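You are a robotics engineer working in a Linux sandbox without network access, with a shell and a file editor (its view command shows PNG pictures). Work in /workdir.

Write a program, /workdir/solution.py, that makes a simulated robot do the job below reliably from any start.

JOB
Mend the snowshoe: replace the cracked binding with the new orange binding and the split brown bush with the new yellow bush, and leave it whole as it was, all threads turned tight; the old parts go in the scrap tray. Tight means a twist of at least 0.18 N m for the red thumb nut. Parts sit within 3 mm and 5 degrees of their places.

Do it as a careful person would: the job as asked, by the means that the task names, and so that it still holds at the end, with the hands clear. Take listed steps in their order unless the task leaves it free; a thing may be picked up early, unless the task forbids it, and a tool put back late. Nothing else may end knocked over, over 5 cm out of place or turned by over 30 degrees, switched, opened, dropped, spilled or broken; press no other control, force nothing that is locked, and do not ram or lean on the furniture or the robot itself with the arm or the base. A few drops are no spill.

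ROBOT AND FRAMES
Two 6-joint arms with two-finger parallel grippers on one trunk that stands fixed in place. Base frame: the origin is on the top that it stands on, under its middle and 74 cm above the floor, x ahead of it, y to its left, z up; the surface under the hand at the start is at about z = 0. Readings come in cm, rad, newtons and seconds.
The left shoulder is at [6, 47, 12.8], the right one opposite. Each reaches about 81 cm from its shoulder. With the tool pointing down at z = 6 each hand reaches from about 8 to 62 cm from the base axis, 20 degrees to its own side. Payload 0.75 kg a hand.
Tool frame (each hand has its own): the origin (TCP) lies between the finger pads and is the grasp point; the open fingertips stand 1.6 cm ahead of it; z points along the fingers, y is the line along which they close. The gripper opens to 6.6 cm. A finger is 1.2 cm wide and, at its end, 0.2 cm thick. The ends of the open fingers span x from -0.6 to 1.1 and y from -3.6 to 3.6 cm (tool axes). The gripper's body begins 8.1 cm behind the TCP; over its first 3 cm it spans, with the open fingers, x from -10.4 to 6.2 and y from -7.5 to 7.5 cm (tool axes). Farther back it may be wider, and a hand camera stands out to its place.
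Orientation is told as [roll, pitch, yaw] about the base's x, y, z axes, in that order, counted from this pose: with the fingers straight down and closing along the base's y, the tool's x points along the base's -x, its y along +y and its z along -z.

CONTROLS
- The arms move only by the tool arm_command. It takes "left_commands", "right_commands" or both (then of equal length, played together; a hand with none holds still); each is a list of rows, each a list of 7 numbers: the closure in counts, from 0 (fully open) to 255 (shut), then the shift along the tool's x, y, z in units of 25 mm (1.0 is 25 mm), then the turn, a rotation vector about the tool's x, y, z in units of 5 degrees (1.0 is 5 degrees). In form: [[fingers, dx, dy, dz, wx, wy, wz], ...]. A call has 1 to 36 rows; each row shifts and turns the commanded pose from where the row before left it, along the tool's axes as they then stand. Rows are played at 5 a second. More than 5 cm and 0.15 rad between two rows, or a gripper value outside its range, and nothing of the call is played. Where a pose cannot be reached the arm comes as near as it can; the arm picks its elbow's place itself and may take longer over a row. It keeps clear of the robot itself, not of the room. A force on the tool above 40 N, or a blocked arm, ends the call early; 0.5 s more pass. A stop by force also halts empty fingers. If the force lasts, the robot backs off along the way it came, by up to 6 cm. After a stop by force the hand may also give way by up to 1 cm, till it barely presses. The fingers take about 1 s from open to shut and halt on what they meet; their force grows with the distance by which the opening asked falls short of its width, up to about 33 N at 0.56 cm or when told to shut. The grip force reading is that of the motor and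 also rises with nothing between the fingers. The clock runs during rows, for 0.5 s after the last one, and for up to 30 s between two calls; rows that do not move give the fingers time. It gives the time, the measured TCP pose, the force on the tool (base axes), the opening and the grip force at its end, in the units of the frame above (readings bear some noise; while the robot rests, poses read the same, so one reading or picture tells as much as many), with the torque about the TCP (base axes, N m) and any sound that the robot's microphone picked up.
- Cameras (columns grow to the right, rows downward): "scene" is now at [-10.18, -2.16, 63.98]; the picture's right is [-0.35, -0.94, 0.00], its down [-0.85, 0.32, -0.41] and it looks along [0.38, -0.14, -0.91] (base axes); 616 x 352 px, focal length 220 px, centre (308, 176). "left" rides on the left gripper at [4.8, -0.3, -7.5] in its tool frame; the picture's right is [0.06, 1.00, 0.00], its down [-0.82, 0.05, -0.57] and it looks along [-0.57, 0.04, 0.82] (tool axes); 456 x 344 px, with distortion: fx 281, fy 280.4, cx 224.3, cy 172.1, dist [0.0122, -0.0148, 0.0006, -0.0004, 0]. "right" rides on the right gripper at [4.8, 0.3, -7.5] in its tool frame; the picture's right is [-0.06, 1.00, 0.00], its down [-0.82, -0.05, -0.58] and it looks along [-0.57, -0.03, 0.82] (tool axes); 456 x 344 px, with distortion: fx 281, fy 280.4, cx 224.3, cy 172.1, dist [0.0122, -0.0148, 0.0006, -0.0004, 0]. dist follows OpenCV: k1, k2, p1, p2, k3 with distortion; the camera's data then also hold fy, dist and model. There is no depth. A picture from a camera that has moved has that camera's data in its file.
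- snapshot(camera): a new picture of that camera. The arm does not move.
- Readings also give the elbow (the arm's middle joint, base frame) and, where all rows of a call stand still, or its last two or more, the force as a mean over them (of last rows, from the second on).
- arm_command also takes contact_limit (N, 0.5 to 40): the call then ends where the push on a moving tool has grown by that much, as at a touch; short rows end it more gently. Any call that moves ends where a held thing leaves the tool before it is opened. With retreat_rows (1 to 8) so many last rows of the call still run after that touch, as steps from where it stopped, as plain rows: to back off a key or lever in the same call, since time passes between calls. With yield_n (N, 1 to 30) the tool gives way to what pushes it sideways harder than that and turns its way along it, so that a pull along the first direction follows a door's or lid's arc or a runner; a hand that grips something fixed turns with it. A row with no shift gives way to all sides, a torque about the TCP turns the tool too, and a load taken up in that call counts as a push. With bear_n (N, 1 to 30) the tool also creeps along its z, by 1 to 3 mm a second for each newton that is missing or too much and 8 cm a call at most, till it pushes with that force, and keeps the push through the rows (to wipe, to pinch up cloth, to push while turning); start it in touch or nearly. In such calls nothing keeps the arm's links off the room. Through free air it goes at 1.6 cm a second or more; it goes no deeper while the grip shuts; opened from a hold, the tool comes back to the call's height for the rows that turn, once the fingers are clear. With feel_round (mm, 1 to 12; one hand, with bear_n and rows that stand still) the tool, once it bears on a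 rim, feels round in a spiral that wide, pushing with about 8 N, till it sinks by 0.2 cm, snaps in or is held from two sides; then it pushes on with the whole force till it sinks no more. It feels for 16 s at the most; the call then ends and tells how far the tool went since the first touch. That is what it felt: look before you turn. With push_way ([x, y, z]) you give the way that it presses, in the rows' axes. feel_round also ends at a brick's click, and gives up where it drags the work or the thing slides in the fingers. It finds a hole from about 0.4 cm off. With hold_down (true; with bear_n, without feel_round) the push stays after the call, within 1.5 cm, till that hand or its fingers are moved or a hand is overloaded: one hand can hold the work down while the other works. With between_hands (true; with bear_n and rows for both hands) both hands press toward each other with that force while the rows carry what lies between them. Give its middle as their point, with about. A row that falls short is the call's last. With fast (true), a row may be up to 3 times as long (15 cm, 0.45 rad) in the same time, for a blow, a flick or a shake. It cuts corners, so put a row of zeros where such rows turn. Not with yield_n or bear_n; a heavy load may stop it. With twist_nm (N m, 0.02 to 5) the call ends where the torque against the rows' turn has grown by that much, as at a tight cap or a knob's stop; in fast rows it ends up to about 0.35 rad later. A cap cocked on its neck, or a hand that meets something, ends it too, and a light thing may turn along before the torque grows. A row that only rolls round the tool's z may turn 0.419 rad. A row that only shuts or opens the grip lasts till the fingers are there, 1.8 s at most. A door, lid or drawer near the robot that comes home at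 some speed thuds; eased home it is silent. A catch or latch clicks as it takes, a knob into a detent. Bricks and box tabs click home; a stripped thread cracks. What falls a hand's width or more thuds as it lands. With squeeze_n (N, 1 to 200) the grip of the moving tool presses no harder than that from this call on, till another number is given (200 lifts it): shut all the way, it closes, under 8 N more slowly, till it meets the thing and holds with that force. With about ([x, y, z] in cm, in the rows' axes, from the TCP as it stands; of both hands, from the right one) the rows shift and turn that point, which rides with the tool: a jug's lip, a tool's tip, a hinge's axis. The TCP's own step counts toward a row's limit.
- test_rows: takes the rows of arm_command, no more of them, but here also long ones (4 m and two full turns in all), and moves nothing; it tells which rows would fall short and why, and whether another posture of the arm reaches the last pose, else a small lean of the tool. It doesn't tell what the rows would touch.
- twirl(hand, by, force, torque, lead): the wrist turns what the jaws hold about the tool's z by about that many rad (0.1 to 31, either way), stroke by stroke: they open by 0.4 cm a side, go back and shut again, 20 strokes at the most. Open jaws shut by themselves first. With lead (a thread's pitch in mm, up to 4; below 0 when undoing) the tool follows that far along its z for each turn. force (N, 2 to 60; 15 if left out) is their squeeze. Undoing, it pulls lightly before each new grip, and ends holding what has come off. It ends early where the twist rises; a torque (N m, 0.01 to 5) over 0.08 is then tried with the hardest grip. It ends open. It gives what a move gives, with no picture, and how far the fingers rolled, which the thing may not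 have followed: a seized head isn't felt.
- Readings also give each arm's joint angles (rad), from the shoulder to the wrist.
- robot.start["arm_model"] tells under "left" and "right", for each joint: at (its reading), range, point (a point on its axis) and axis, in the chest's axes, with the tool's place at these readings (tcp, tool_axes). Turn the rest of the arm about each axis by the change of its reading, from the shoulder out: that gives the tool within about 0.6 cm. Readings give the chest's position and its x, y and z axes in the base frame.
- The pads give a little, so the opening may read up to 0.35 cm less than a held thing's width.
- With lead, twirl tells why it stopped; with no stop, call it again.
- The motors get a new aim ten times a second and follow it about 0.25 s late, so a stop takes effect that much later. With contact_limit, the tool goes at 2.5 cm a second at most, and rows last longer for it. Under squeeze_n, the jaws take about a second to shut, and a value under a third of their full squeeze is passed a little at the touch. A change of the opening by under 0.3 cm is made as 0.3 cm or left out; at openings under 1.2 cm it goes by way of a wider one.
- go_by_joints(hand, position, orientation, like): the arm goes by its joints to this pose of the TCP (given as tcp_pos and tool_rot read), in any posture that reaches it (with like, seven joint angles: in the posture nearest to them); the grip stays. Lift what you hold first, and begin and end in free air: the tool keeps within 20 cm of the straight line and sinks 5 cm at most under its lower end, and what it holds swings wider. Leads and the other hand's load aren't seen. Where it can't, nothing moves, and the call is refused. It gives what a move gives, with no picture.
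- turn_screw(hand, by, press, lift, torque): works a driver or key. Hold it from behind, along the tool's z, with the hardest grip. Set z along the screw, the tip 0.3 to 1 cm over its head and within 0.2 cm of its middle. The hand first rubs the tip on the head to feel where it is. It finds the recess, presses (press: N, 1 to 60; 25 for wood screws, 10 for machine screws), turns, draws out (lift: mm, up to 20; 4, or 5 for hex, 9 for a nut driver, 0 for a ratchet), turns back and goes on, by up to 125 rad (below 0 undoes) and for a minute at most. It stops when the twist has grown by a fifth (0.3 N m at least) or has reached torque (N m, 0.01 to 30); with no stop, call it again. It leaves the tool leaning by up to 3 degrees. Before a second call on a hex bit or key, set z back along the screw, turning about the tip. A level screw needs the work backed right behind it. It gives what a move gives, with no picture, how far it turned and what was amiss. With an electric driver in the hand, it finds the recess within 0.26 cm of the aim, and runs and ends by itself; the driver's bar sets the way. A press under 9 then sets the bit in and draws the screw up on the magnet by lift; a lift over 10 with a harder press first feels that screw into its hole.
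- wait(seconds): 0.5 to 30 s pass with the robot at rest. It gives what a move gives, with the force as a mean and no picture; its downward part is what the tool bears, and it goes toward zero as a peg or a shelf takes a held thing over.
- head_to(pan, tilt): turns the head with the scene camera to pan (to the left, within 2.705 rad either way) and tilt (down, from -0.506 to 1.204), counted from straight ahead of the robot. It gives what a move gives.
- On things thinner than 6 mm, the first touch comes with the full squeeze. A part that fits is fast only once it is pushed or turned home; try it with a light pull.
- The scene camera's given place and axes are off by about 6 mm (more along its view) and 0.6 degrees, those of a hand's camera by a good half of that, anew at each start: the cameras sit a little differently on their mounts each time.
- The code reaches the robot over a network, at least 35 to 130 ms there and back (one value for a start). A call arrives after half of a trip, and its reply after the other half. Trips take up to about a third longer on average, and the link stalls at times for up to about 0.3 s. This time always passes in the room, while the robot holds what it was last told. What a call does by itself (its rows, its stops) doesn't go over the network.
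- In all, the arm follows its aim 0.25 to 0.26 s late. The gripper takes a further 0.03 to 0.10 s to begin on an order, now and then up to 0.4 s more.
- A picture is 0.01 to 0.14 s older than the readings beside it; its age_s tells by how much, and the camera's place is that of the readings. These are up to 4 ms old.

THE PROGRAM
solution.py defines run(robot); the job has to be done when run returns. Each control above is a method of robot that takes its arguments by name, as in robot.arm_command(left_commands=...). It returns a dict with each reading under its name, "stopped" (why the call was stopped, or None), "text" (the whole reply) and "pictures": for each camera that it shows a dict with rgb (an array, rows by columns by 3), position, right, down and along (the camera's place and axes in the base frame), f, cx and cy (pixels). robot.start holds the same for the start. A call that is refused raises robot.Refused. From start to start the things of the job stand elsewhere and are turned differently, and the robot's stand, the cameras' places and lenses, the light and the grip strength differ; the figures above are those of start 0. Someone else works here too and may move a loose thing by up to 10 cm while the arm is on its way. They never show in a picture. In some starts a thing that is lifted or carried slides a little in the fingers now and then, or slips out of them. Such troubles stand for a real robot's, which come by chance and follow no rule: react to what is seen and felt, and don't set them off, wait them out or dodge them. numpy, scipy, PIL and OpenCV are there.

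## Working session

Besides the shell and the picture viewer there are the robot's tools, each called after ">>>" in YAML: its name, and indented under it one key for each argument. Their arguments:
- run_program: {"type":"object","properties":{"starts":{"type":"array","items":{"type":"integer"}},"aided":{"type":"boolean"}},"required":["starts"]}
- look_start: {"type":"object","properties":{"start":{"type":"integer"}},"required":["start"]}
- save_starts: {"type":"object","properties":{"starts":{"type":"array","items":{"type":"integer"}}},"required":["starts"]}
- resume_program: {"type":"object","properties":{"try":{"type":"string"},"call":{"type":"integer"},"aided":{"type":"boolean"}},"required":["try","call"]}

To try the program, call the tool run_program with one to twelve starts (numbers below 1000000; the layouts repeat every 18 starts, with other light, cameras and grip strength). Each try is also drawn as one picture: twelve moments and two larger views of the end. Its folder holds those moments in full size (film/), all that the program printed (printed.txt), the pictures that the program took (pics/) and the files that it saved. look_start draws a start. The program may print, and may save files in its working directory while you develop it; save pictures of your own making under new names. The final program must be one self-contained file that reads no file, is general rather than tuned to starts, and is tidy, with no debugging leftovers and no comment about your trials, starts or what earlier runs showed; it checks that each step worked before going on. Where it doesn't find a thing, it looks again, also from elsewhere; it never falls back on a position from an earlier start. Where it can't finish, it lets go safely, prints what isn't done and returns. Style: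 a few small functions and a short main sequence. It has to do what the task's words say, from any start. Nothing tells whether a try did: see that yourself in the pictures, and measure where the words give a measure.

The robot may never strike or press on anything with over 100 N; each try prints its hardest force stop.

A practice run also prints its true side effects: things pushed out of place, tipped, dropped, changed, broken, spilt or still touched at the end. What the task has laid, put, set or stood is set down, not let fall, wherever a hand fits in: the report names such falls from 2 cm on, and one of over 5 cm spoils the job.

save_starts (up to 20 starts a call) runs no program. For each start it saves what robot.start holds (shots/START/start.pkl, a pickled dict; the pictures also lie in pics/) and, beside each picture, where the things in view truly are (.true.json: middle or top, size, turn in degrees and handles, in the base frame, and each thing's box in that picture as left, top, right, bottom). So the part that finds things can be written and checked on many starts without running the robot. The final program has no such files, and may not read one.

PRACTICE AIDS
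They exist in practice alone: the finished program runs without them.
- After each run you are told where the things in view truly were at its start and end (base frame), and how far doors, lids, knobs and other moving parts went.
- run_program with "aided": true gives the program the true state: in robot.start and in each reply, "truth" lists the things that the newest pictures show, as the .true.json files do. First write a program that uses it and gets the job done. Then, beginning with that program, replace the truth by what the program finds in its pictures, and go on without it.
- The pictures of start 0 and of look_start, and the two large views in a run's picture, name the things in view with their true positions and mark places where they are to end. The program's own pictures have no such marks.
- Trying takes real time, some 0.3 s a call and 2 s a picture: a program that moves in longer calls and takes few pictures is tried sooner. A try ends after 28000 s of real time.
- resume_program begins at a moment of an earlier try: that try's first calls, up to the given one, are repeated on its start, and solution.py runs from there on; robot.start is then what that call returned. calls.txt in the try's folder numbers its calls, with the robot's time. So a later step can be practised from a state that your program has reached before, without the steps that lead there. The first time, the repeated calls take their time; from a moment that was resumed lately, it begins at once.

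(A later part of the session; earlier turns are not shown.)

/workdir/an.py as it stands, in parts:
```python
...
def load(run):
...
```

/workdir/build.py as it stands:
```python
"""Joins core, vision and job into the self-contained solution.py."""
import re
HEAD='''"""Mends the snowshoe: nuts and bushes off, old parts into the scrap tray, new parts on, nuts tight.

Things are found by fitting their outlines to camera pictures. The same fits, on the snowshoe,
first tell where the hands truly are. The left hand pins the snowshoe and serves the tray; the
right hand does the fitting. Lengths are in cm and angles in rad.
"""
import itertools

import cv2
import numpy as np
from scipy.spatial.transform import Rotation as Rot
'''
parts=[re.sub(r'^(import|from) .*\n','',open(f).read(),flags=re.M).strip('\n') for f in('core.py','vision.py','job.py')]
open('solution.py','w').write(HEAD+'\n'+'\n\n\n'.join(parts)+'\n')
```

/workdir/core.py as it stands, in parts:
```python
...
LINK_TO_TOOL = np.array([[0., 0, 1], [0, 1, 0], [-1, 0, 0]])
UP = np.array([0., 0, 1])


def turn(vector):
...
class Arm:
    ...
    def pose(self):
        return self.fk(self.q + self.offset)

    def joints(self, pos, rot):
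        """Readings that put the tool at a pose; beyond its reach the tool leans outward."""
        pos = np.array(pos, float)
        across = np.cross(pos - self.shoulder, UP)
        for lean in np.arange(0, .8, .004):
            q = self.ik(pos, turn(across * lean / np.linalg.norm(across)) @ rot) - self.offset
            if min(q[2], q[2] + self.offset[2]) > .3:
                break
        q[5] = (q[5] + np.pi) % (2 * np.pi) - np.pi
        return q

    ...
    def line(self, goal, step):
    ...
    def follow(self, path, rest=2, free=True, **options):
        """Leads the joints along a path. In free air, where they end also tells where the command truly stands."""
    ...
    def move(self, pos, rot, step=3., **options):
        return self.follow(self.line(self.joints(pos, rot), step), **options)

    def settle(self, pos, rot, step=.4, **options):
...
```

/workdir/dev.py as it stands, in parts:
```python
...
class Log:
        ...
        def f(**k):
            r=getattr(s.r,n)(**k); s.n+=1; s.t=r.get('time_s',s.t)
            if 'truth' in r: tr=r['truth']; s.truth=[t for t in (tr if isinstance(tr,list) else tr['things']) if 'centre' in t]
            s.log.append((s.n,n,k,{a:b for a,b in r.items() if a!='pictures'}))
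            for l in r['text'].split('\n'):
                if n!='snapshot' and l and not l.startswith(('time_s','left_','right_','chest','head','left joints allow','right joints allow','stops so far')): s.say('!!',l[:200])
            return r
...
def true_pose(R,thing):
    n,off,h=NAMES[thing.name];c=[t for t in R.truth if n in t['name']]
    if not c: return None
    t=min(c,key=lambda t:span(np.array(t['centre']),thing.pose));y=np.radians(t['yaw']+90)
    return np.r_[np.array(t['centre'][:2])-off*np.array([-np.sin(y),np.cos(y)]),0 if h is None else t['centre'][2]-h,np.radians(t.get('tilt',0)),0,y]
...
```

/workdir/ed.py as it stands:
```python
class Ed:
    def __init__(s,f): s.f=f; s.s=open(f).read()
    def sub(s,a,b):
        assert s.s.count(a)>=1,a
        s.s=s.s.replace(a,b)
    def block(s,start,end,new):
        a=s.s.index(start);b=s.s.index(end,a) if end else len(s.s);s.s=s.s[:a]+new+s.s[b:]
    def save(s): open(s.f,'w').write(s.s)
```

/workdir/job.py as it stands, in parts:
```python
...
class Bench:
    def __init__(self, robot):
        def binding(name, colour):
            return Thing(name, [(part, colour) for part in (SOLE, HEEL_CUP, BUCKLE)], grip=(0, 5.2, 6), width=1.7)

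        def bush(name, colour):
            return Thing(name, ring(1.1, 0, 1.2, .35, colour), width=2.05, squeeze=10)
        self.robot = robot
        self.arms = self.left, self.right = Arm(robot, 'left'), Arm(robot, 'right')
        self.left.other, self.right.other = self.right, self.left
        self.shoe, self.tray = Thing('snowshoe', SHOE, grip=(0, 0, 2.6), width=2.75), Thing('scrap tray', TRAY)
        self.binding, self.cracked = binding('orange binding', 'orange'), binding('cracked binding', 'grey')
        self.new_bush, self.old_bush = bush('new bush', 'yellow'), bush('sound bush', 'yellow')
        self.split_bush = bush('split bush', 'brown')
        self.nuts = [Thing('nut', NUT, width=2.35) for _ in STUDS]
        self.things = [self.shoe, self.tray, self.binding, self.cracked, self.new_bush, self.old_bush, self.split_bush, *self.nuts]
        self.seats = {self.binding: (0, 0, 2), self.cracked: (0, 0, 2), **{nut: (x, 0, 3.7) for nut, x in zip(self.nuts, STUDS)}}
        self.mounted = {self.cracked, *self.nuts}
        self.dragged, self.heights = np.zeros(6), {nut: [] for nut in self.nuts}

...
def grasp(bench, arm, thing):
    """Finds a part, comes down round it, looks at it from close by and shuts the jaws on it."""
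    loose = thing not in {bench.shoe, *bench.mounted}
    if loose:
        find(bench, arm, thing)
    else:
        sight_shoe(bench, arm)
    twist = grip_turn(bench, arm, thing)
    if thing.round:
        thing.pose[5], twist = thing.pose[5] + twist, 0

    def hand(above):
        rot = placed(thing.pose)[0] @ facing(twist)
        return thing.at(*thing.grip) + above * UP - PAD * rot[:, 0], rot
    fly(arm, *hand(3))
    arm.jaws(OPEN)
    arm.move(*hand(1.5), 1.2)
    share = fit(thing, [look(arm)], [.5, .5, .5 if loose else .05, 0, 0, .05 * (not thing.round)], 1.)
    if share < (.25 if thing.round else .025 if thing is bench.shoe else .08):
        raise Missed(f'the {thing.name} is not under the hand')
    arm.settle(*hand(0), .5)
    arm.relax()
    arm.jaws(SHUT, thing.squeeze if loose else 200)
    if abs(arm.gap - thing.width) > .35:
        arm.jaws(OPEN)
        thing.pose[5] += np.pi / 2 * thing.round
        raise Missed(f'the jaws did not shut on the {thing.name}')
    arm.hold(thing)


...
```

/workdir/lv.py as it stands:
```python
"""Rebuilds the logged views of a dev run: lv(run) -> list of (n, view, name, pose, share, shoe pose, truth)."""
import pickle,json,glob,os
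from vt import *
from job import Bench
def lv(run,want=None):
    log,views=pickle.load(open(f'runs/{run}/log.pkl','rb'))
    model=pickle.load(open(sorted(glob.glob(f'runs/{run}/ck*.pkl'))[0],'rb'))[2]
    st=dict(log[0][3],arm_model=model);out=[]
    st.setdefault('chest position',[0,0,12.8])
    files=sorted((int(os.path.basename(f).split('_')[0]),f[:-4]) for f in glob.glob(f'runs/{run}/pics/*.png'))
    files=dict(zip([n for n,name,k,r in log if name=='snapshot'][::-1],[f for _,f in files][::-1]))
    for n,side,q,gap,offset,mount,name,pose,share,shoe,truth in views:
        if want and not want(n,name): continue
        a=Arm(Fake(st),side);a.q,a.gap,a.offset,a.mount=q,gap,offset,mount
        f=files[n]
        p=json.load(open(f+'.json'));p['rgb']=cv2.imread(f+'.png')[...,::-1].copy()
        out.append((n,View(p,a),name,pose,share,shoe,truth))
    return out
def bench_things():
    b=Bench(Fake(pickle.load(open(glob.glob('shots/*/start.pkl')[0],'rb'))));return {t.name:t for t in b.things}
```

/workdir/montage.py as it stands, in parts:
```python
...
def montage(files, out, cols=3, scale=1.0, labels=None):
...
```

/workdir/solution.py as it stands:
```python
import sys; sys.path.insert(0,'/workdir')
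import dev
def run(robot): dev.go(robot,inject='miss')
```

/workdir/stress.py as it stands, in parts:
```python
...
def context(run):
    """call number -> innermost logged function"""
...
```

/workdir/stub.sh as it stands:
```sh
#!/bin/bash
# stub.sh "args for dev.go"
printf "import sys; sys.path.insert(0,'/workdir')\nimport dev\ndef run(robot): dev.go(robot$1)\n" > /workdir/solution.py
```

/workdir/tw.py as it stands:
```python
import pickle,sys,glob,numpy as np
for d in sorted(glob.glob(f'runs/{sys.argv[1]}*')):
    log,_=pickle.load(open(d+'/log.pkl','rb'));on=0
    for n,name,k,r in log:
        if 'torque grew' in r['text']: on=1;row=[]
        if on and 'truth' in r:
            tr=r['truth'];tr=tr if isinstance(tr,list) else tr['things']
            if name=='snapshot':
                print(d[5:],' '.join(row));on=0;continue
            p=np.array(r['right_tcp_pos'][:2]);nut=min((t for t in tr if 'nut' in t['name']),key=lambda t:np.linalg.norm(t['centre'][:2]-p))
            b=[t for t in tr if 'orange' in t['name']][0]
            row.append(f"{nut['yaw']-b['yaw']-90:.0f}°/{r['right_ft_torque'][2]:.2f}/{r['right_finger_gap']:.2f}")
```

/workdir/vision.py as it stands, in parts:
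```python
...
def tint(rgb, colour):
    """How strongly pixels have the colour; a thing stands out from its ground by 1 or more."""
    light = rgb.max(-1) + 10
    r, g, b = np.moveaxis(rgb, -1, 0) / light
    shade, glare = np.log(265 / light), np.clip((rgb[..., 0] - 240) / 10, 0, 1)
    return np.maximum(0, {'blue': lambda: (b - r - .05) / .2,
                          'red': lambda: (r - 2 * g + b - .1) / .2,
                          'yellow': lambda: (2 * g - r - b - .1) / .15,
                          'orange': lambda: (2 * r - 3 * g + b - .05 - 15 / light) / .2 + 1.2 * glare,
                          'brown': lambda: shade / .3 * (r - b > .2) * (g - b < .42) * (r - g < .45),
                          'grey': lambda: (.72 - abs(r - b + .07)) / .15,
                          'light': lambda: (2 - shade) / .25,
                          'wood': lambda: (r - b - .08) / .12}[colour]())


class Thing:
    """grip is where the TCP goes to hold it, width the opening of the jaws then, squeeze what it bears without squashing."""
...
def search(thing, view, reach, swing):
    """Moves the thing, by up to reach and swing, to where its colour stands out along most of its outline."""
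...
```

```bash
cd /workdir && python3 tw.py 031 | cut -c1-250
```

```text
031_start112 26°/-0.24/2.31 26°/-0.23/2.31 24°/0.22/2.31 21°/0.30/2.31 18°/0.34/2.31 15°/0.38/2.31 12°/0.46/2.31 11°/0.05/3.60
031_start112 19°/-0.31/2.31 19°/-0.23/2.31 19°/0.40/2.31 16°/0.50/2.31 13°/0.54/2.31 13°/0.00/3.63
031_start113 -5°/-0.24/2.32 -4°/-0.22/2.31 -5°/0.47/2.31 -9°/0.48/2.31 -12°/0.53/2.32 -12°/0.07/3.62
031_start113 11°/-0.19/2.33 11°/-0.11/2.32 9°/0.42/2.32 6°/0.44/2.32 2°/0.51/2.32 2°/0.01/3.62
031_start114 22°/-0.22/2.41 22°/-0.06/2.41 19°/0.16/2.41 16°/0.30/2.41 12°/0.33/2.41 8°/0.36/2.41 4°/0.44/2.41 1°/0.43/2.41 1°/0.01/3.59Traceback (most recent call last):
  File "/workdir/tw.py", line 10, in <module>
    p=np.array(r['right_tcp_pos'][:2]);nut=min((t for t in tr if 'nut' in t['name']),key=lambda t:np.linalg.norm(t['centre'][:2]-p))
                                           ~~~^^^^^^^^^^^^^^^^^^^^^^^^^^^^^^^^^^^^^^^^^^^^^^^^^^^^^^^^^^^^^^^^^^^^^^^^^^^^^^^^^^^^^^
ValueError: min() iterable argument is empty
```

```bash
cd /workdir && python3 - <<'E'
import pickle
log,_=pickle.load(open('runs/032_start140/log.pkl','rb'))
for n,name,k,r in log:
    if 284<=n<=288: print(n,[l for l in r['text'].split('\n') if 'stopped' in l or 'sound' in l],r['right_contact_force'],r['right_joint angles'],r['right_tcp_pos'],r['right_elbow'])
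E
grep -h "passed its limit" -A1 runs/02[1238]*/log.txt runs/031*/log.txt | grep " mv " | cut -c1-110 | head -40
```

```text
284 [] [-19.5, -29.7, -10.2] [0.988, 0.857, 0.0, 0.543, -0.014, 1.719, 0.937] [37.42, 0.07, 13.07] [20.57, -24.8, 27.91]
285 ['stopped in row 9 (right hand): the force on the tool passed its limit at 40 N (the readings are from after the stop); the commanded pose is now the measured one'] [0.8, -1.1, -0.5] [1.264, 0.848, 0.0, 0.553, -0.016, 1.712, 1.215] [23.44, 6.82, 13.25] [13.99, -21.8, 28.18]
286 ['stopped in row 3 (right hand): the force on the tool passed its limit at 40 N (the readings are from after the stop); the commanded pose is now the measured one'] [4.4, 13.4, 7.0] [1.271, 0.829, 0.0, 0.562, -0.016, 1.705, 1.229] [23.06, 6.92, 14.03] [13.71, -22.02, 28.69]
287 ['stopped in row 3 (right hand): the force on the tool passed its limit at 40 N (the readings are from after the stop); the commanded pose is now the measured one'] [-3.1, -11.9, -4.1] [1.283, 0.819, 0.0, 0.576, -0.016, 1.696, 1.25] [22.37, 7.09, 14.23] [13.41, -22.08, 28.92]
288 [] [2.1, 16.4, 6.5] [1.442, 0.827, 0.0, 0.595, -0.017, 1.688, 1.388] [13.64, 8.89, 13.15] [9.41, -21.11, 28.7]
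 308  600.8      mv l [30.8  -9.95  7.73] tilt[  4.6 -10.9] q5=2.02 e=[0 0 0 0 0 0] Fz=-4.7 Tz=0.05 gap=4.5 mi
 326  629.2        mv l [ 30.85 -10.03   9.47] tilt[  5.1 -11.9] q5=2.02 e=[0 0 0 0 0 0] Fz=5.8 Tz=0.03 gap=4.
 327  630.4        mv l [30.74 -9.65  9.69] tilt[  5.  -11.5] q5=1.99 e=[0 0 0 0 0 0] Fz=-3.7 Tz=0.04 gap=4.5 
 336  648.5      mv l [30.81 -9.19  7.51] tilt[ 3.9 -9. ] q5=2.02 e=[0 0 0 0 0 0] Fz=-5.7 Tz=-0.02 gap=4.5 mis
 340  653.3      mv l [30.81 -9.11  7.32] tilt[ 4.1 -8.6] q5=2.02 e=[0 0 0 0 0 0] Fz=-5.8 Tz=0.01 gap=1.74 mis
 341  654.5      mv l [31.66 -8.17  8.03] tilt[ 4.6 -9.4] q5=2.02 e=[0 0 0 0 0 0] Fz=-5.8 Tz=0.07 gap=1.71 mis
 238  456.7      mv r [41.27 -5.13  5.37] tilt[0.9 0.7] q5=0.80 e=[0 0 0 0 0 0] Fz=0.1 Tz=0.09 gap=4.44 miss [
 146  272.5      mv r [ 31.76 -14.86   7.35] tilt[0.3 0.3] q5=0.87 e=[0 0 0 0 0 0] Fz=6.6 Tz=-0.06 gap=2.44 mi
```

```bash
cd /workdir && python3 - <<'E'
from ed import Ed
e=Ed('core.py')
e.sub("""        return self.follow(self.line(self.joints(pos, rot), step), **options)
""",'''        """In a stretched arm the joints' friction reads as a force that stops it, so it goes on while it gains ground."""
        while True:
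            to_go = np.linalg.norm(self.pose[0] - pos)
            done = self.follow(self.line(self.joints(pos, rot), step), **options)
            if done or self.q[2] > 2 * STRETCHED or np.linalg.norm(self.pose[0] - pos) > to_go - .2:
                return done
''')
e.sub("q[2] + self.offset[2]) > .3:","q[2] + self.offset[2]) > STRETCHED:")
e.sub("UP = np.array([0., 0, 1])\n","UP = np.array([0., 0, 1])\nSTRETCHED = .3              # the least bend of an elbow\n")
e.save()
E
python3 build.py && python3 -c "import solution" && wc solution.py
```

```text
 1084  5927 46529 solution.py
```

>>> run_program:
  starts: [200,201,202,203,204,205,206,207,208,209,210,211]

```text
start 200: the program ran to its end; ended at 1069 s after 586 calls; force stops 0; side effects: none; picture: runs/033_start200/film.png
truly, at the start (base frame, cm): orange binding middle [26.5, -58.2, 2.7], turned -52.0 degrees; new yellow bush middle [22.4, -24.6, 0.6], turned -171.0 degrees; red thumb nut middle [42.8, -19.5, 4.4], turned -90.0 degrees; red thumb nut middle [31.2, -19.5, 4.4], turned -90.0 degrees; cracked binding middle [37.0, -16.0, 4.7], turned -90.0 degrees; split brown bush middle [31.2, -19.5, 3.1], turned -90.0 degrees; scrap tray top [31.0, 22.2, 0.4], turned -83.0 degrees; scrap tray middle [31.0, 22.2, 1.8], turned -83.0 degrees; blue snowshoe middle [37.0, -14.9, 2.5], turned -90.0 degrees
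truly, at the end (base frame, cm): orange binding middle [37.3, -16.3, 4.7], turned -91.0 degrees; yellow bush middle [43.0, -20.0, 3.1], turned -103.0 degrees; red thumb nut middle [43.1, -20.0, 4.4], turned 178.0 degrees; red thumb nut middle [31.5, -19.9, 4.4], turned 154.0 degrees; cracked binding middle [30.9, 22.3, 3.1], turned -173.0 degrees; split brown bush middle [37.3, 16.7, 1.0], turned -173.0 degrees; scrap tray top [31.0, 22.2, 0.4], turned -83.0 degrees; scrap tray middle [31.0, 22.2, 1.8], turned -83.0 degrees; blue snowshoe middle [37.3, -15.3, 2.5], turned -90.0 degrees; snowshoe leaflet middle [63.5, -15.1, 13.3], turned -95.0 degrees
The snowshoe is mended.

start 201: the program ran to its end; ended at 1148 s after 641 calls; force stops 0; side effects: none; picture: runs/033_start201/film.png
truly, at the start (base frame, cm): orange binding middle [16.3, -28.3, 2.7], turned 68.0 degrees; yellow bush middle [37.8, 5.5, 3.1], turned -90.0 degrees; new yellow bush middle [44.9, -3.6, 0.6], turned 21.0 degrees; red thumb nut middle [37.8, 5.5, 4.4], turned -90.0 degrees; red thumb nut middle [26.2, 5.5, 4.4], turned -90.0 degrees; cracked binding middle [32.0, 9.0, 4.7], turned -90.0 degrees; scrap tray top [44.5, 47.5, 0.4], turned -92.0 degrees; blue snowshoe middle [32.0, 10.1, 2.5], turned -90.0 degrees; scrap tray middle [44.5, 47.5, 1.8], turned -92.0 degrees; snowshoe leaflet middle [60.9, 3.9, 13.3], turned -92.0 degrees
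truly, at the end (base frame, cm): orange binding middle [31.6, 8.3, 4.7], turned -92.0 degrees; yellow bush middle [37.3, 4.8, 3.1], turned -160.0 degrees; new yellow bush middle [25.6, 4.9, 3.1], turned -159.0 degrees; red thumb nut middle [37.3, 4.7, 4.4], turned 156.0 degrees; red thumb nut middle [25.7, 5.0, 4.4], turned 126.0 degrees; cracked binding middle [44.9, 47.7, 3.1], turned 180.0 degrees; split brown bush middle [49.6, 41.3, 1.0], turned 179.0 degrees; scrap tray top [44.5, 47.5, 0.4], turned -92.0 degrees; scrap tray middle [44.5, 47.5, 1.8], turned -92.0 degrees; blue snowshoe middle [31.6, 9.5, 2.5], turned -91.0 degrees
Trying again: the cracked binding is not under the hand.
Trying again: the cracked binding is not under the hand.
Trying again: the cracked binding is not under the hand.
Trying again: the cracked binding is not under the hand.
The snowshoe is mended.

start 202: the program ran to its end; ended at 1047 s after 571 calls; force stops 0; side effects: none; picture: runs/033_start202/film.png
truly, at the start (base frame, cm): orange binding middle [37.4, -38.3, 2.7], turned -79.0 degrees; yellow bush middle [37.8, -4.5, 3.1], turned -90.0 degrees; new yellow bush middle [15.1, -24.5, 0.6], turned 57.0 degrees; red thumb nut middle [37.8, -4.5, 4.4], turned -90.0 degrees; red thumb nut middle [26.2, -4.5, 4.4], turned -90.0 degrees; cracked binding middle [32.0, -1.0, 4.7], turned -90.0 degrees; scrap tray top [32.6, 40.2, 0.4], turned -104.0 degrees; blue snowshoe middle [32.0, 0.1, 2.5], turned -90.0 degrees; snowshoe leaflet middle [57.6, 4.2, 13.3], turned -90.0 degrees; scrap tray middle [32.6, 40.2, 1.8], turned -104.0 degrees
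truly, at the end (base frame, cm): orange binding middle [32.6, -1.2, 4.7], turned -89.0 degrees; red thumb nut middle [38.5, -4.6, 4.4], turned 163.0 degrees; red thumb nut middle [26.9, -4.7, 4.4], turned 141.0 degrees; cracked binding middle [33.2, 40.2, 3.1], turned 167.0 degrees; split brown bush middle [37.1, 33.0, 1.0], turned 167.0 degrees; scrap tray top [32.6, 40.2, 0.4], turned -104.0 degrees; scrap tray middle [32.6, 40.2, 1.8], turned -104.0 degrees
The snowshoe is mended.

start 203: the program ran to its end; ended at 1044 s after 578 calls; force stops 0; side effects: none; picture: runs/033_start203/film.png
truly, at the start (base frame, cm): orange binding middle [30.1, -40.8, 2.7], turned 22.0 degrees; yellow bush middle [42.8, -9.5, 3.1], turned -90.0 degrees; new yellow bush middle [20.1, -9.9, 0.6], turned -170.0 degrees; red thumb nut middle [42.8, -9.5, 4.4], turned -90.0 degrees; red thumb nut middle [31.2, -9.5, 4.4], turned -90.0 degrees; cracked binding middle [37.0, -6.0, 4.7], turned -90.0 degrees; split brown bush middle [31.2, -9.5, 3.1], turned -90.0 degrees; scrap tray top [36.1, 32.3, 0.4], turned -82.0 degrees; blue snowshoe middle [37.0, -4.9, 2.5], turned -90.0 degrees; snowshoe leaflet middle [65.7, 5.8, 13.3], turned -93.0 degrees; scrap tray middle [36.1, 32.3, 1.8], turned -82.0 degrees
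truly, at the end (base frame, cm): orange binding middle [37.8, -6.2, 4.7], turned -89.0 degrees; red thumb nut middle [43.6, -9.6, 4.4], turned 170.0 degrees; red thumb nut middle [32.0, -9.8, 4.4], turned 135.0 degrees; cracked binding middle [36.2, 32.4, 3.1], turned -173.0 degrees; split brown bush middle [42.5, 27.0, 1.0], turned -152.0 degrees; scrap tray top [36.1, 32.3, 0.4], turned -82.0 degrees; scrap tray middle [36.1, 32.3, 1.8], turned -82.0 degrees
The snowshoe is mended.

start 204: the program ran to its end; ended at 1087 s after 590 calls; force stops 0; side effects: none; picture: runs/033_start204/film.png
truly, at the start (base frame, cm): orange binding middle [40.2, -52.9, 2.7], turned 40.0 degrees; new yellow bush middle [11.0, -30.5, 0.6], turned -154.0 degrees; red thumb nut middle [42.8, -19.5, 4.4], turned -90.0 degrees; red thumb nut middle [31.2, -19.5, 4.4], turned -90.0 degrees; cracked binding middle [37.0, -16.0, 4.7], turned -90.0 degrees; split brown bush middle [31.2, -19.5, 3.1], turned -90.0 degrees; scrap tray top [33.6, 22.6, 0.4], turned -94.0 degrees; blue snowshoe middle [37.0, -14.9, 2.5], turned -90.0 degrees; scrap tray middle [33.6, 22.6, 1.8], turned -94.0 degrees
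truly, at the end (base frame, cm): orange binding middle [36.8, -16.7, 4.7], turned -91.0 degrees; yellow bush middle [42.5, -20.3, 3.1], turned -90.0 degrees; red thumb nut middle [42.6, -20.3, 4.4], turned 177.0 degrees; red thumb nut middle [31.0, -20.0, 4.4], turned 159.0 degrees; cracked binding middle [33.9, 22.4, 3.1], turned 176.0 degrees; split brown bush middle [38.8, 16.2, 1.0], turned 176.0 degrees; scrap tray top [33.6, 22.6, 0.4], turned -94.0 degrees; scrap tray middle [33.6, 22.6, 1.8], turned -94.0 degrees; blue snowshoe middle [36.9, -15.5, 2.5], turned -91.0 degrees
The snowshoe is mended.

start 205: the program ran to its end; ended at 1157 s after 670 calls; force stops 0; side effects: none; picture: runs/033_start205/film.png
truly, at the start (base frame, cm): orange binding middle [40.0, -33.0, 2.7], turned 41.0 degrees; yellow bush middle [42.8, 0.5, 3.1], turned -90.0 degrees; new yellow bush middle [14.4, -13.7, 0.6], turned -123.0 degrees; red thumb nut middle [42.8, 0.5, 4.4], turned -90.0 degrees; red thumb nut middle [31.2, 0.5, 4.4], turned -90.0 degrees; cracked binding middle [37.0, 4.0, 4.7], turned -90.0 degrees; split brown bush middle [31.2, 0.5, 3.1], turned -90.0 degrees; scrap tray top [33.2, 39.0, 0.4], turned -89.0 degrees; blue snowshoe middle [37.0, 5.1, 2.5], turned -90.0 degrees; scrap tray middle [33.2, 39.0, 1.8], turned -89.0 degrees; snowshoe leaflet middle [66.9, 2.9, 13.3], turned -94.0 degrees
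truly, at the end (base frame, cm): orange binding middle [36.4, 3.6, 4.7], turned -91.0 degrees; yellow bush middle [42.0, 0.0, 3.1], turned -83.0 degrees; new yellow bush middle [30.4, 0.3, 3.1], turned -124.0 degrees; red thumb nut middle [42.0, 0.0, 4.4], turned 154.0 degrees; red thumb nut middle [30.5, 0.3, 4.4], turned 149.0 degrees; cracked binding middle [33.4, 39.0, 3.1], turned -179.0 degrees; split brown bush middle [38.8, 32.8, 1.0], turned -179.0 degrees; scrap tray top [33.2, 39.0, 0.4], turned -89.0 degrees; scrap tray middle [33.2, 39.0, 1.8], turned -89.0 degrees
Trying again: the cracked binding is not under the hand.
The snowshoe is mended.

start 206: the program ran to its end; ended at 1192 s after 654 calls; force stops 1, the hardest at 51 N; side effects: none; picture: runs/033_start206/film.png
truly, at the start (base frame, cm): orange binding middle [28.2, -47.7, 2.7], turned -71.0 degrees; yellow bush middle [37.8, -14.5, 3.1], turned -90.0 degrees; new yellow bush middle [13.8, -14.8, 0.6], turned 54.0 degrees; red thumb nut middle [37.8, -14.5, 4.4], turned -90.0 degrees; red thumb nut middle [26.2, -14.5, 4.4], turned -90.0 degrees; cracked binding middle [32.0, -11.0, 4.7], turned -90.0 degrees; scrap tray top [31.8, 30.1, 0.4], turned -97.0 degrees; blue snowshoe middle [32.0, -9.9, 2.5], turned -90.0 degrees; snowshoe leaflet middle [62.0, -6.9, 13.3], turned -86.0 degrees; scrap tray middle [31.8, 30.1, 1.8], turned -97.0 degrees
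truly, at the end (base frame, cm): orange binding middle [32.2, -11.0, 4.7], turned -92.0 degrees; red thumb nut middle [37.8, -14.7, 4.4], turned 173.0 degrees; red thumb nut middle [26.2, -14.4, 4.4], turned 149.0 degrees; cracked binding middle [32.0, 30.1, 3.1], turned 173.0 degrees; split brown bush middle [36.4, 23.2, 1.0], turned 173.0 degrees; scrap tray top [31.8, 30.1, 0.4], turned -97.0 degrees; scrap tray middle [31.8, 30.1, 1.8], turned -97.0 degrees; blue snowshoe middle [32.1, -9.9, 2.5], turned -92.0 degrees
Trying again: the sound bush sits askew in the fingers.
The snowshoe is mended.

start 207: the program ran to its end; ended at 1075 s after 576 calls; force stops 0; side effects: none; picture: runs/033_start207/film.png
truly, at the start (base frame, cm): orange binding middle [31.0, -46.6, 2.7], turned 175.0 degrees; yellow bush middle [37.8, -14.5, 3.1], turned -90.0 degrees; new yellow bush middle [17.4, -23.7, 0.6], turned -115.0 degrees; red thumb nut middle [37.8, -14.5, 4.4], turned -90.0 degrees; red thumb nut middle [26.2, -14.5, 4.4], turned -90.0 degrees; cracked binding middle [32.0, -11.0, 4.7], turned -90.0 degrees; scrap tray top [35.1, 28.9, 0.4], turned -88.0 degrees; scrap tray middle [35.1, 28.9, 1.8], turned -88.0 degrees; blue snowshoe middle [32.0, -9.9, 2.5], turned -90.0 degrees
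truly, at the end (base frame, cm): orange binding middle [32.0, -11.5, 4.7], turned -90.0 degrees; red thumb nut middle [37.9, -15.1, 4.4], turned 157.0 degrees; red thumb nut middle [26.3, -15.0, 4.4], turned 154.0 degrees; cracked binding middle [35.1, 28.9, 3.1], turned -179.0 degrees; split brown bush middle [40.8, 22.8, 1.0], turned -179.0 degrees; scrap tray top [35.1, 28.9, 0.4], turned -88.0 degrees; scrap tray middle [35.1, 28.9, 1.8], turned -88.0 degrees; blue snowshoe middle [32.2, -10.4, 2.5], turned -90.0 degrees
The snowshoe is mended.

start 208: the program ran to its end; ended at 1170 s after 632 calls; force stops 0; side effects: none; picture: runs/033_start208/film.png
truly, at the start (base frame, cm): orange binding middle [23.2, -31.9, 2.7], turned -169.0 degrees; new yellow bush middle [16.4, -11.8, 0.6], turned -88.0 degrees; red thumb nut middle [42.8, 0.5, 4.4], turned -90.0 degrees; red thumb nut middle [31.2, 0.5, 4.4], turned -90.0 degrees; cracked binding middle [37.0, 4.0, 4.7], turned -90.0 degrees; split brown bush middle [31.2, 0.5, 3.1], turned -90.0 degrees; scrap tray top [35.6, 43.1, 0.4], turned -94.0 degrees; blue snowshoe middle [37.0, 5.1, 2.5], turned -90.0 degrees; snowshoe leaflet middle [65.7, 0.4, 13.3], turned -100.0 degrees; scrap tray middle [35.6, 43.1, 1.8], turned -94.0 degrees
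truly, at the end (base frame, cm): orange binding middle [36.8, 3.4, 4.7], turned -91.0 degrees; yellow bush middle [42.5, -0.2, 3.1], turned -93.0 degrees; new yellow bush middle [30.8, -0.1, 3.1], turned -94.0 degrees; red thumb nut middle [42.5, -0.3, 4.4], turned 169.0 degrees; red thumb nut middle [30.9, -0.1, 4.4], turned 153.0 degrees; cracked binding middle [36.1, 43.3, 3.1], turned 176.0 degrees; split brown bush middle [41.0, 36.9, 1.0], turned 177.0 degrees; scrap tray top [35.6, 43.1, 0.4], turned -94.0 degrees; scrap tray middle [35.6, 43.1, 1.8], turned -94.0 degrees
The snowshoe is mended.

start 209: the program ran to its end; ended at 1086 s after 582 calls; force stops 0; side effects: none; picture: runs/033_start209/film.png
truly, at the start (base frame, cm): orange binding middle [52.1, -43.8, 2.7], turned 5.0 degrees; new yellow bush middle [21.3, -20.2, 0.6], turned 171.0 degrees; red thumb nut middle [42.8, -14.5, 4.4], turned -90.0 degrees; red thumb nut middle [31.2, -14.5, 4.4], turned -90.0 degrees; cracked binding middle [37.0, -11.0, 4.7], turned -90.0 degrees; split brown bush middle [31.2, -14.5, 3.1], turned -90.0 degrees; scrap tray top [37.4, 26.4, 0.4], turned -87.0 degrees; blue snowshoe middle [37.0, -9.9, 2.5], turned -90.0 degrees; scrap tray middle [37.4, 26.4, 1.8], turned -87.0 degrees; snowshoe leaflet middle [66.3, -4.7, 13.3], turned -87.0 degrees
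truly, at the end (base frame, cm): orange binding middle [37.3, -11.7, 4.7], turned -90.0 degrees; red thumb nut middle [43.2, -15.2, 4.4], turned 162.0 degrees; red thumb nut middle [31.6, -15.1, 4.4], turned 160.0 degrees; cracked binding middle [37.5, 26.5, 3.1], turned -177.0 degrees; split brown bush middle [43.5, 20.8, 1.0], turned -176.0 degrees; scrap tray top [37.5, 26.4, 0.4], turned -87.0 degrees; scrap tray middle [37.5, 26.4, 1.8], turned -87.0 degrees; blue snowshoe middle [37.4, -10.5, 2.5], turned -90.0 degrees
The snowshoe is mended.

start 210: the program ran to its end; ended at 1082 s after 610 calls; force stops 0; side effects: none; picture: runs/033_start210/film.png
truly, at the start (base frame, cm): orange binding middle [57.1, -48.0, 2.7], turned 61.0 degrees; yellow bush middle [42.8, -14.5, 3.1], turned -90.0 degrees; new yellow bush middle [23.5, -12.6, 0.6], turned 52.0 degrees; red thumb nut middle [42.8, -14.5, 4.4], turned -90.0 degrees; red thumb nut middle [31.2, -14.5, 4.4], turned -90.0 degrees; cracked binding middle [37.0, -11.0, 4.7], turned -90.0 degrees; split brown bush middle [31.2, -14.5, 3.1], turned -90.0 degrees; scrap tray top [34.5, 27.8, 0.4], turned -87.0 degrees; blue snowshoe middle [37.0, -9.9, 2.5], turned -90.0 degrees; scrap tray middle [34.5, 27.8, 1.8], turned -87.0 degrees; snowshoe leaflet middle [68.0, 1.9, 13.3], turned -91.0 degrees
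truly, at the end (base frame, cm): orange binding middle [37.5, -11.7, 4.7], turned -90.0 degrees; red thumb nut middle [43.2, -15.2, 4.4], turned 141.0 degrees; red thumb nut middle [31.6, -15.2, 4.4], turned 130.0 degrees; cracked binding middle [34.6, 27.8, 3.1], turned -176.0 degrees; split brown bush middle [40.3, 22.3, 1.0], turned -177.0 degrees; scrap tray top [34.5, 27.8, 0.4], turned -87.0 degrees; scrap tray middle [34.5, 27.8, 1.8], turned -87.0 degrees; blue snowshoe middle [37.4, -10.6, 2.5], turned -90.0 degrees
Trying again: the cracked binding slipped out.
The snowshoe is mended.

start 211: the program ran to its end; ended at 1096 s after 619 calls; force stops 0; side effects: none; picture: runs/033_start211/film.png
truly, at the start (base frame, cm): orange binding middle [54.0, -44.9, 2.7], turned 4.0 degrees; yellow bush middle [42.8, -14.5, 3.1], turned -90.0 degrees; new yellow bush middle [18.3, -35.0, 0.6], turned 121.0 degrees; red thumb nut middle [42.8, -14.5, 4.4], turned -90.0 degrees; red thumb nut middle [31.2, -14.5, 4.4], turned -90.0 degrees; cracked binding middle [37.0, -11.0, 4.7], turned -90.0 degrees; split brown bush middle [31.2, -14.5, 3.1], turned -90.0 degrees; scrap tray top [42.2, 29.0, 0.4], turned -71.0 degrees; blue snowshoe middle [37.0, -9.9, 2.5], turned -90.0 degrees; scrap tray middle [42.2, 29.0, 1.8], turned -71.0 degrees; snowshoe leaflet middle [68.7, -10.3, 13.3], turned -88.0 degrees
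truly, at the end (base frame, cm): orange binding middle [38.2, -11.6, 4.7], turned -89.0 degrees; red thumb nut middle [44.1, -14.8, 4.4], turned 156.0 degrees; red thumb nut middle [32.5, -15.2, 4.4], turned 150.0 degrees; cracked binding middle [42.4, 28.9, 3.1], turned -161.0 degrees; split brown bush middle [49.6, 25.1, 1.0], turned -161.0 degrees; scrap tray top [42.4, 29.0, 0.4], turned -71.0 degrees; scrap tray middle [42.4, 29.0, 1.8], turned -71.0 degrees; blue snowshoe middle [38.1, -10.4, 2.5], turned -88.0 degrees
The snowshoe is mended.
```

```bash
cd /workdir; cp solution.py solution_033.py; ls runs/033_start206 | head; grep -n -i "force\|stop" runs/033_start206/calls.txt | head; sed -n 1,5p runs/033_start206/calls.txt | cut -c1-200; ls runs/033_start201/pics | grep png | sed -n 15,40p | tr '\n' ' '; cat montage.py
```

```text
calls.txt
film
film.png
pics
printed.txt
solution.py
1 5.2 s arm_command
2 7.7 s arm_command
3 9.0 s head_to
4 9.1 s snapshot
5 14.7 s arm_command
037_left.png 040_left.png 042_left.png 047_right.png 049_right.png 052_right.png 056_left.png 060_left.png 066_left.png 071_left.png 077_left.png 082_left.png 087_left.png 092_left.png 099_left.png 103_left.png 117_left.png 127_right.png 134_right.png 142_right.png 148_right.png 155_right.png 163_right.png 170_right.png 176_right.png 184_right.png import sys, cv2, numpy as np
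def montage(files, out, cols=3, scale=1.0, labels=None):
    ims=[cv2.imread(f) if isinstance(f,str) else f for f in files]
    ims=[cv2.resize(i,None,fx=scale,fy=scale,interpolation=cv2.INTER_CUBIC) for i in ims]
    h=max(i.shape[0] for i in ims); w=max(i.shape[1] for i in ims)
    rows=(len(ims)+cols-1)//cols
    M=np.zeros((rows*h,cols*w,3),np.uint8)
    for k,i in enumerate(ims):
        i=i.copy()
        lab = labels[k] if labels else (files[k][-28:] if isinstance(files[k],str) else str(k))
        cv2.putText(i,lab,(3,12),cv2.FONT_HERSHEY_SIMPLEX,0.4,(0,255,0),1)
        M[(k//cols)*h:(k//cols)*h+i.shape[0],(k%cols)*w:(k%cols)*w+i.shape[1]]=i
    cv2.imwrite(out,M)
if __name__=="__main__":
    montage(sys.argv[4:],sys.argv[1],int(sys.argv[2]),float(sys.argv[3]))
```

```bash
cd /workdir && python3 - <<'E'
from montage import *
import glob
fs=[f'runs/033_start201/pics/{n:03d}_left.png' for n in(56,60,71,82,92,103)]
montage([cv2.rotate(cv2.imread(f),cv2.ROTATE_180) for f in fs],'tmp.png',3,1.0,[f[-12:] for f in fs])
E
./stub.sh ",last=2"; sed -i 's/^def run(robot): .*/def run(robot):\n    import job\n    job.STEPS[1]=lambda b: job.pin_shoe(b)\n    dev.go(robot,last=2)/' solution.py; cat solution.py
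```

```text
import sys; sys.path.insert(0,'/workdir')
import dev
def run(robot):
    import job
    job.STEPS[1]=lambda b: job.pin_shoe(b)
    dev.go(robot,last=2)
```

View /workdir/tmp.png

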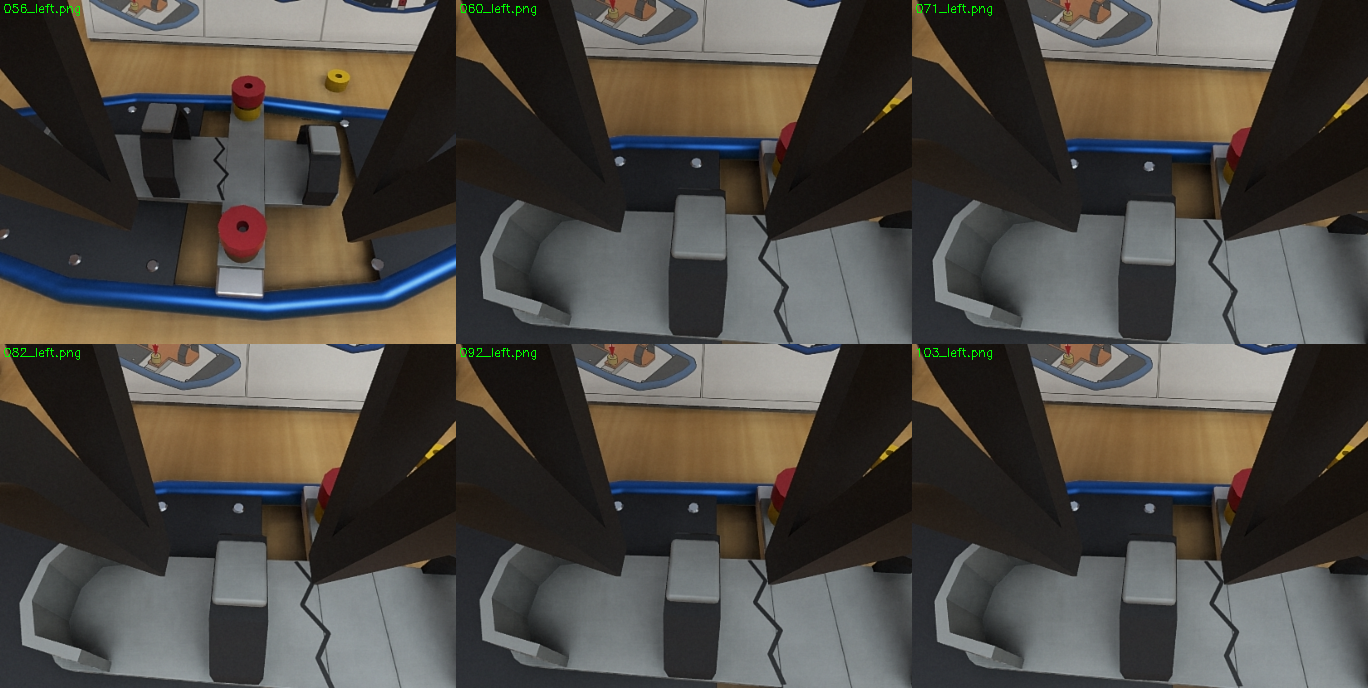

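```bash
cd /workdir && python3 stress.py 031,032 "cracked"; python3 - <<'E'
from ed import Ed
e=Ed('vision.py')
e.sub("""                          'grey': lambda: (.72 - abs(r - b + .07)) / .15,
""","""                          'grey': lambda: (.72 - abs(r - b + .07)) / .15,
                          'pale grey': lambda: (.72 - abs(r - b + .07)) / .15 + (2 - shade) / .5,
""")
e.save()
e=Ed('job.py')
e.sub("binding('cracked binding', 'grey')","binding('cracked binding', 'pale grey')")
e.save()
E
python3 stress.py 031,032 "cracked"; grep -h "fit cracked" runs/032_start1{11,21}/log.txt | cut -c1-130
```

```text
                                         none      blue      warm      green     pink      dark      bright    haze     
cracked binding find l lo        13 0.47 0.42/1.6  0.43/1.3  0.41/1.8  0.42/0.7  0.41/1.9  0.43/0.8  0.27/1.2  0.43/1.1  121 304
cracked binding grasp l hi        5 0.15 0.14/1.5  0.14/1.5  0.15/1.5  0.14/1.5  0.14/1.5  0.14/1.8  0.14/1.4  0.15/1.5  115 54
cracked binding grasp l lo       12 0.30 0.20/1.4  0.21/1.3  0.21/1.4  0.21/1.4  0.20/1.4  0.20/1.4  0.21/1.4  0.20/1.3  124 279
cracked binding grasp r hi       12 0.16 0.14/1.9  0.14/1.9  0.14/1.9  0.13/1.9  0.14/1.9  0.13/1.9  0.14/1.9  0.14/1.9  156 265
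                                         none      blue      warm      green     pink      dark      bright    haze     
cracked binding find l lo        13 0.57 0.46/2.4  0.47/2.4  0.46/2.5  0.47/2.4  0.46/2.4  0.47/2.4  0.46/1.9  0.47/2.4  127 288
cracked binding grasp l hi        5 0.36 0.35/1.3  0.35/1.3  0.35/1.3  0.36/1.3  0.35/1.3  0.36/1.3  0.36/1.3  0.34/1.3  115 54
cracked binding grasp l lo       12 0.35 0.26/1.9  0.26/1.9  0.26/1.9  0.26/1.9  0.26/1.9  0.26/1.9  0.26/1.9  0.26/1.9  124 279
cracked binding grasp r hi       12 0.34 0.31/1.6  0.32/1.6  0.32/1.6  0.31/1.6  0.31/1.7  0.31/1.6  0.31/1.6  0.31/1.6  113 263
  46  113.9            fit cracked binding 0.15 [32.48  5.64  1.86] [0.  0.  0.3] err [ 4.8  1.4 -1.4] truetilt 0
 269  525.2      fit cracked binding 0.14 [32.78 -2.93  1.89] [0.  0.  0.5] err [ 5.8  0.7 -1.1] truetilt 0
 282  532.1      fit cracked binding 0.14 [ 37.28 -15.06   1.9 ] [ 0.   0.  -0.2] err [ 0.8 -3.6 -1. ] truetilt 0
 297  563.5        fit cracked binding 0.45 [16.01 -2.12 -0.27] [ 0.2 -0.2 -0.3] err [ 0.1 -4.2 -2.7] truetilt 0
 301  570.3      fit cracked binding 0.29 [16.03 -1.92 -0.36] [ 0.2 -0.2 -0.4] err [ 0.3 -2.2 -3.6] truetilt 0
```

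```bash
cd /workdir && cat > ct.py <<'E'
from lv import *
from stress import context
import dev,job
T=bench_things();new=T['cracked binding'];old=Thing(new.name,[(s,'grey') for s,c in new.shape])
class R: pass
out={};rng=np.random.default_rng(0)
for d in sorted(glob.glob('runs/03[12]*')):
    run=d[5:];C=context(run)
    for n,v,name,pose,share,shoe,truth in lv(run,lambda n,name:name=='cracked binding'):
        R.truth=truth;new.pose=pose;tp=dev.true_pose(R,new)
        row=[];j=rng.uniform(-1,1,6)
        for t in(old,new):
            if C[n]=='find':
                t.pose=pose+j*[7,7,0,0,0,.3];t.pose[2]=0;sc=search(t,v,14,1.);s=fit(t,[v],[1,1,.2,0,0,.1])
            else:
                t.pose=pose+j*[.4,.4,0,0,0,.02];t.pose[2]=2*(pose[2]>1);s=fit(t,[v],[.5,.5,.05 if pose[2]>1 else .5,0,0,.05],1.)
                keep=t.pose;t.pose=pose+[2.5*np.cos(9*j[0]),2.5*np.sin(9*j[0]),0,0,0,.1*j[1]];sc=fit(t,[v],[.5,.5,.05 if pose[2]>1 else .5,0,0,.05],1.);t.pose=keep
            e=t.pose-tp;row+=[sc,s,10*e[0],10*e[1],10*e[2],58*e[5]]
        out.setdefault((C[n],pose[2]>1),[]).append(row)
for k,a in out.items():
    a=np.array(a);print(k,len(a));print(a.mean(0));print(a.min(0));print(a.max(0))
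E
python3 ct.py
```

```text
('grasp', np.True_) 18
[ 0.03  0.15  3.33 -1.83 -0.98 -0.03  0.07  0.34  3.39 -1.78 -1.75  0.01]
[ 0.    0.1  -5.43 -7.75 -1.4  -0.89  0.02  0.31 -5.46 -7.47 -2.63 -0.87]
[ 0.07  0.17 11.36  2.72 -0.67  0.71  0.14  0.38 11.54  2.48 -0.99  0.7 ]
('find', np.False_) 14
[ 0.9   0.47  2.71 -3.9  -2.49 -0.18  0.86  0.57  2.67 -3.49 -2.49 -0.22]
[ 0.65  0.42 -5.22 -5.88 -3.75 -0.99  0.6   0.46 -5.17 -5.51 -3.69 -0.99]
[ 0.95  0.5  12.3  -1.11 -1.64  0.54  0.94  0.6  12.3  -0.9  -1.44  0.54]
('grasp', np.False_) 13
[ 0.07  0.27  1.1  -8.18 -2.83 -0.18  0.08  0.32  1.09 -7.9  -3.69 -0.38]
[  0.     0.02 -25.54 -82.93  -4.26  -1.03   0.01   0.06 -26.61 -85.02  -5.26  -1.69]
[ 0.15  0.35 12.2   0.07  0.11  1.36  0.15  0.38 12.5   0.46 -2.22  0.45]
```

```bash
cd /workdir && sed -i 's/.025 if thing is bench.shoe else .08)/.025 if thing is bench.shoe else .16)/' job.py && ./stub.sh "" && python3 -c "import dev"
```

```text
(no output)
```

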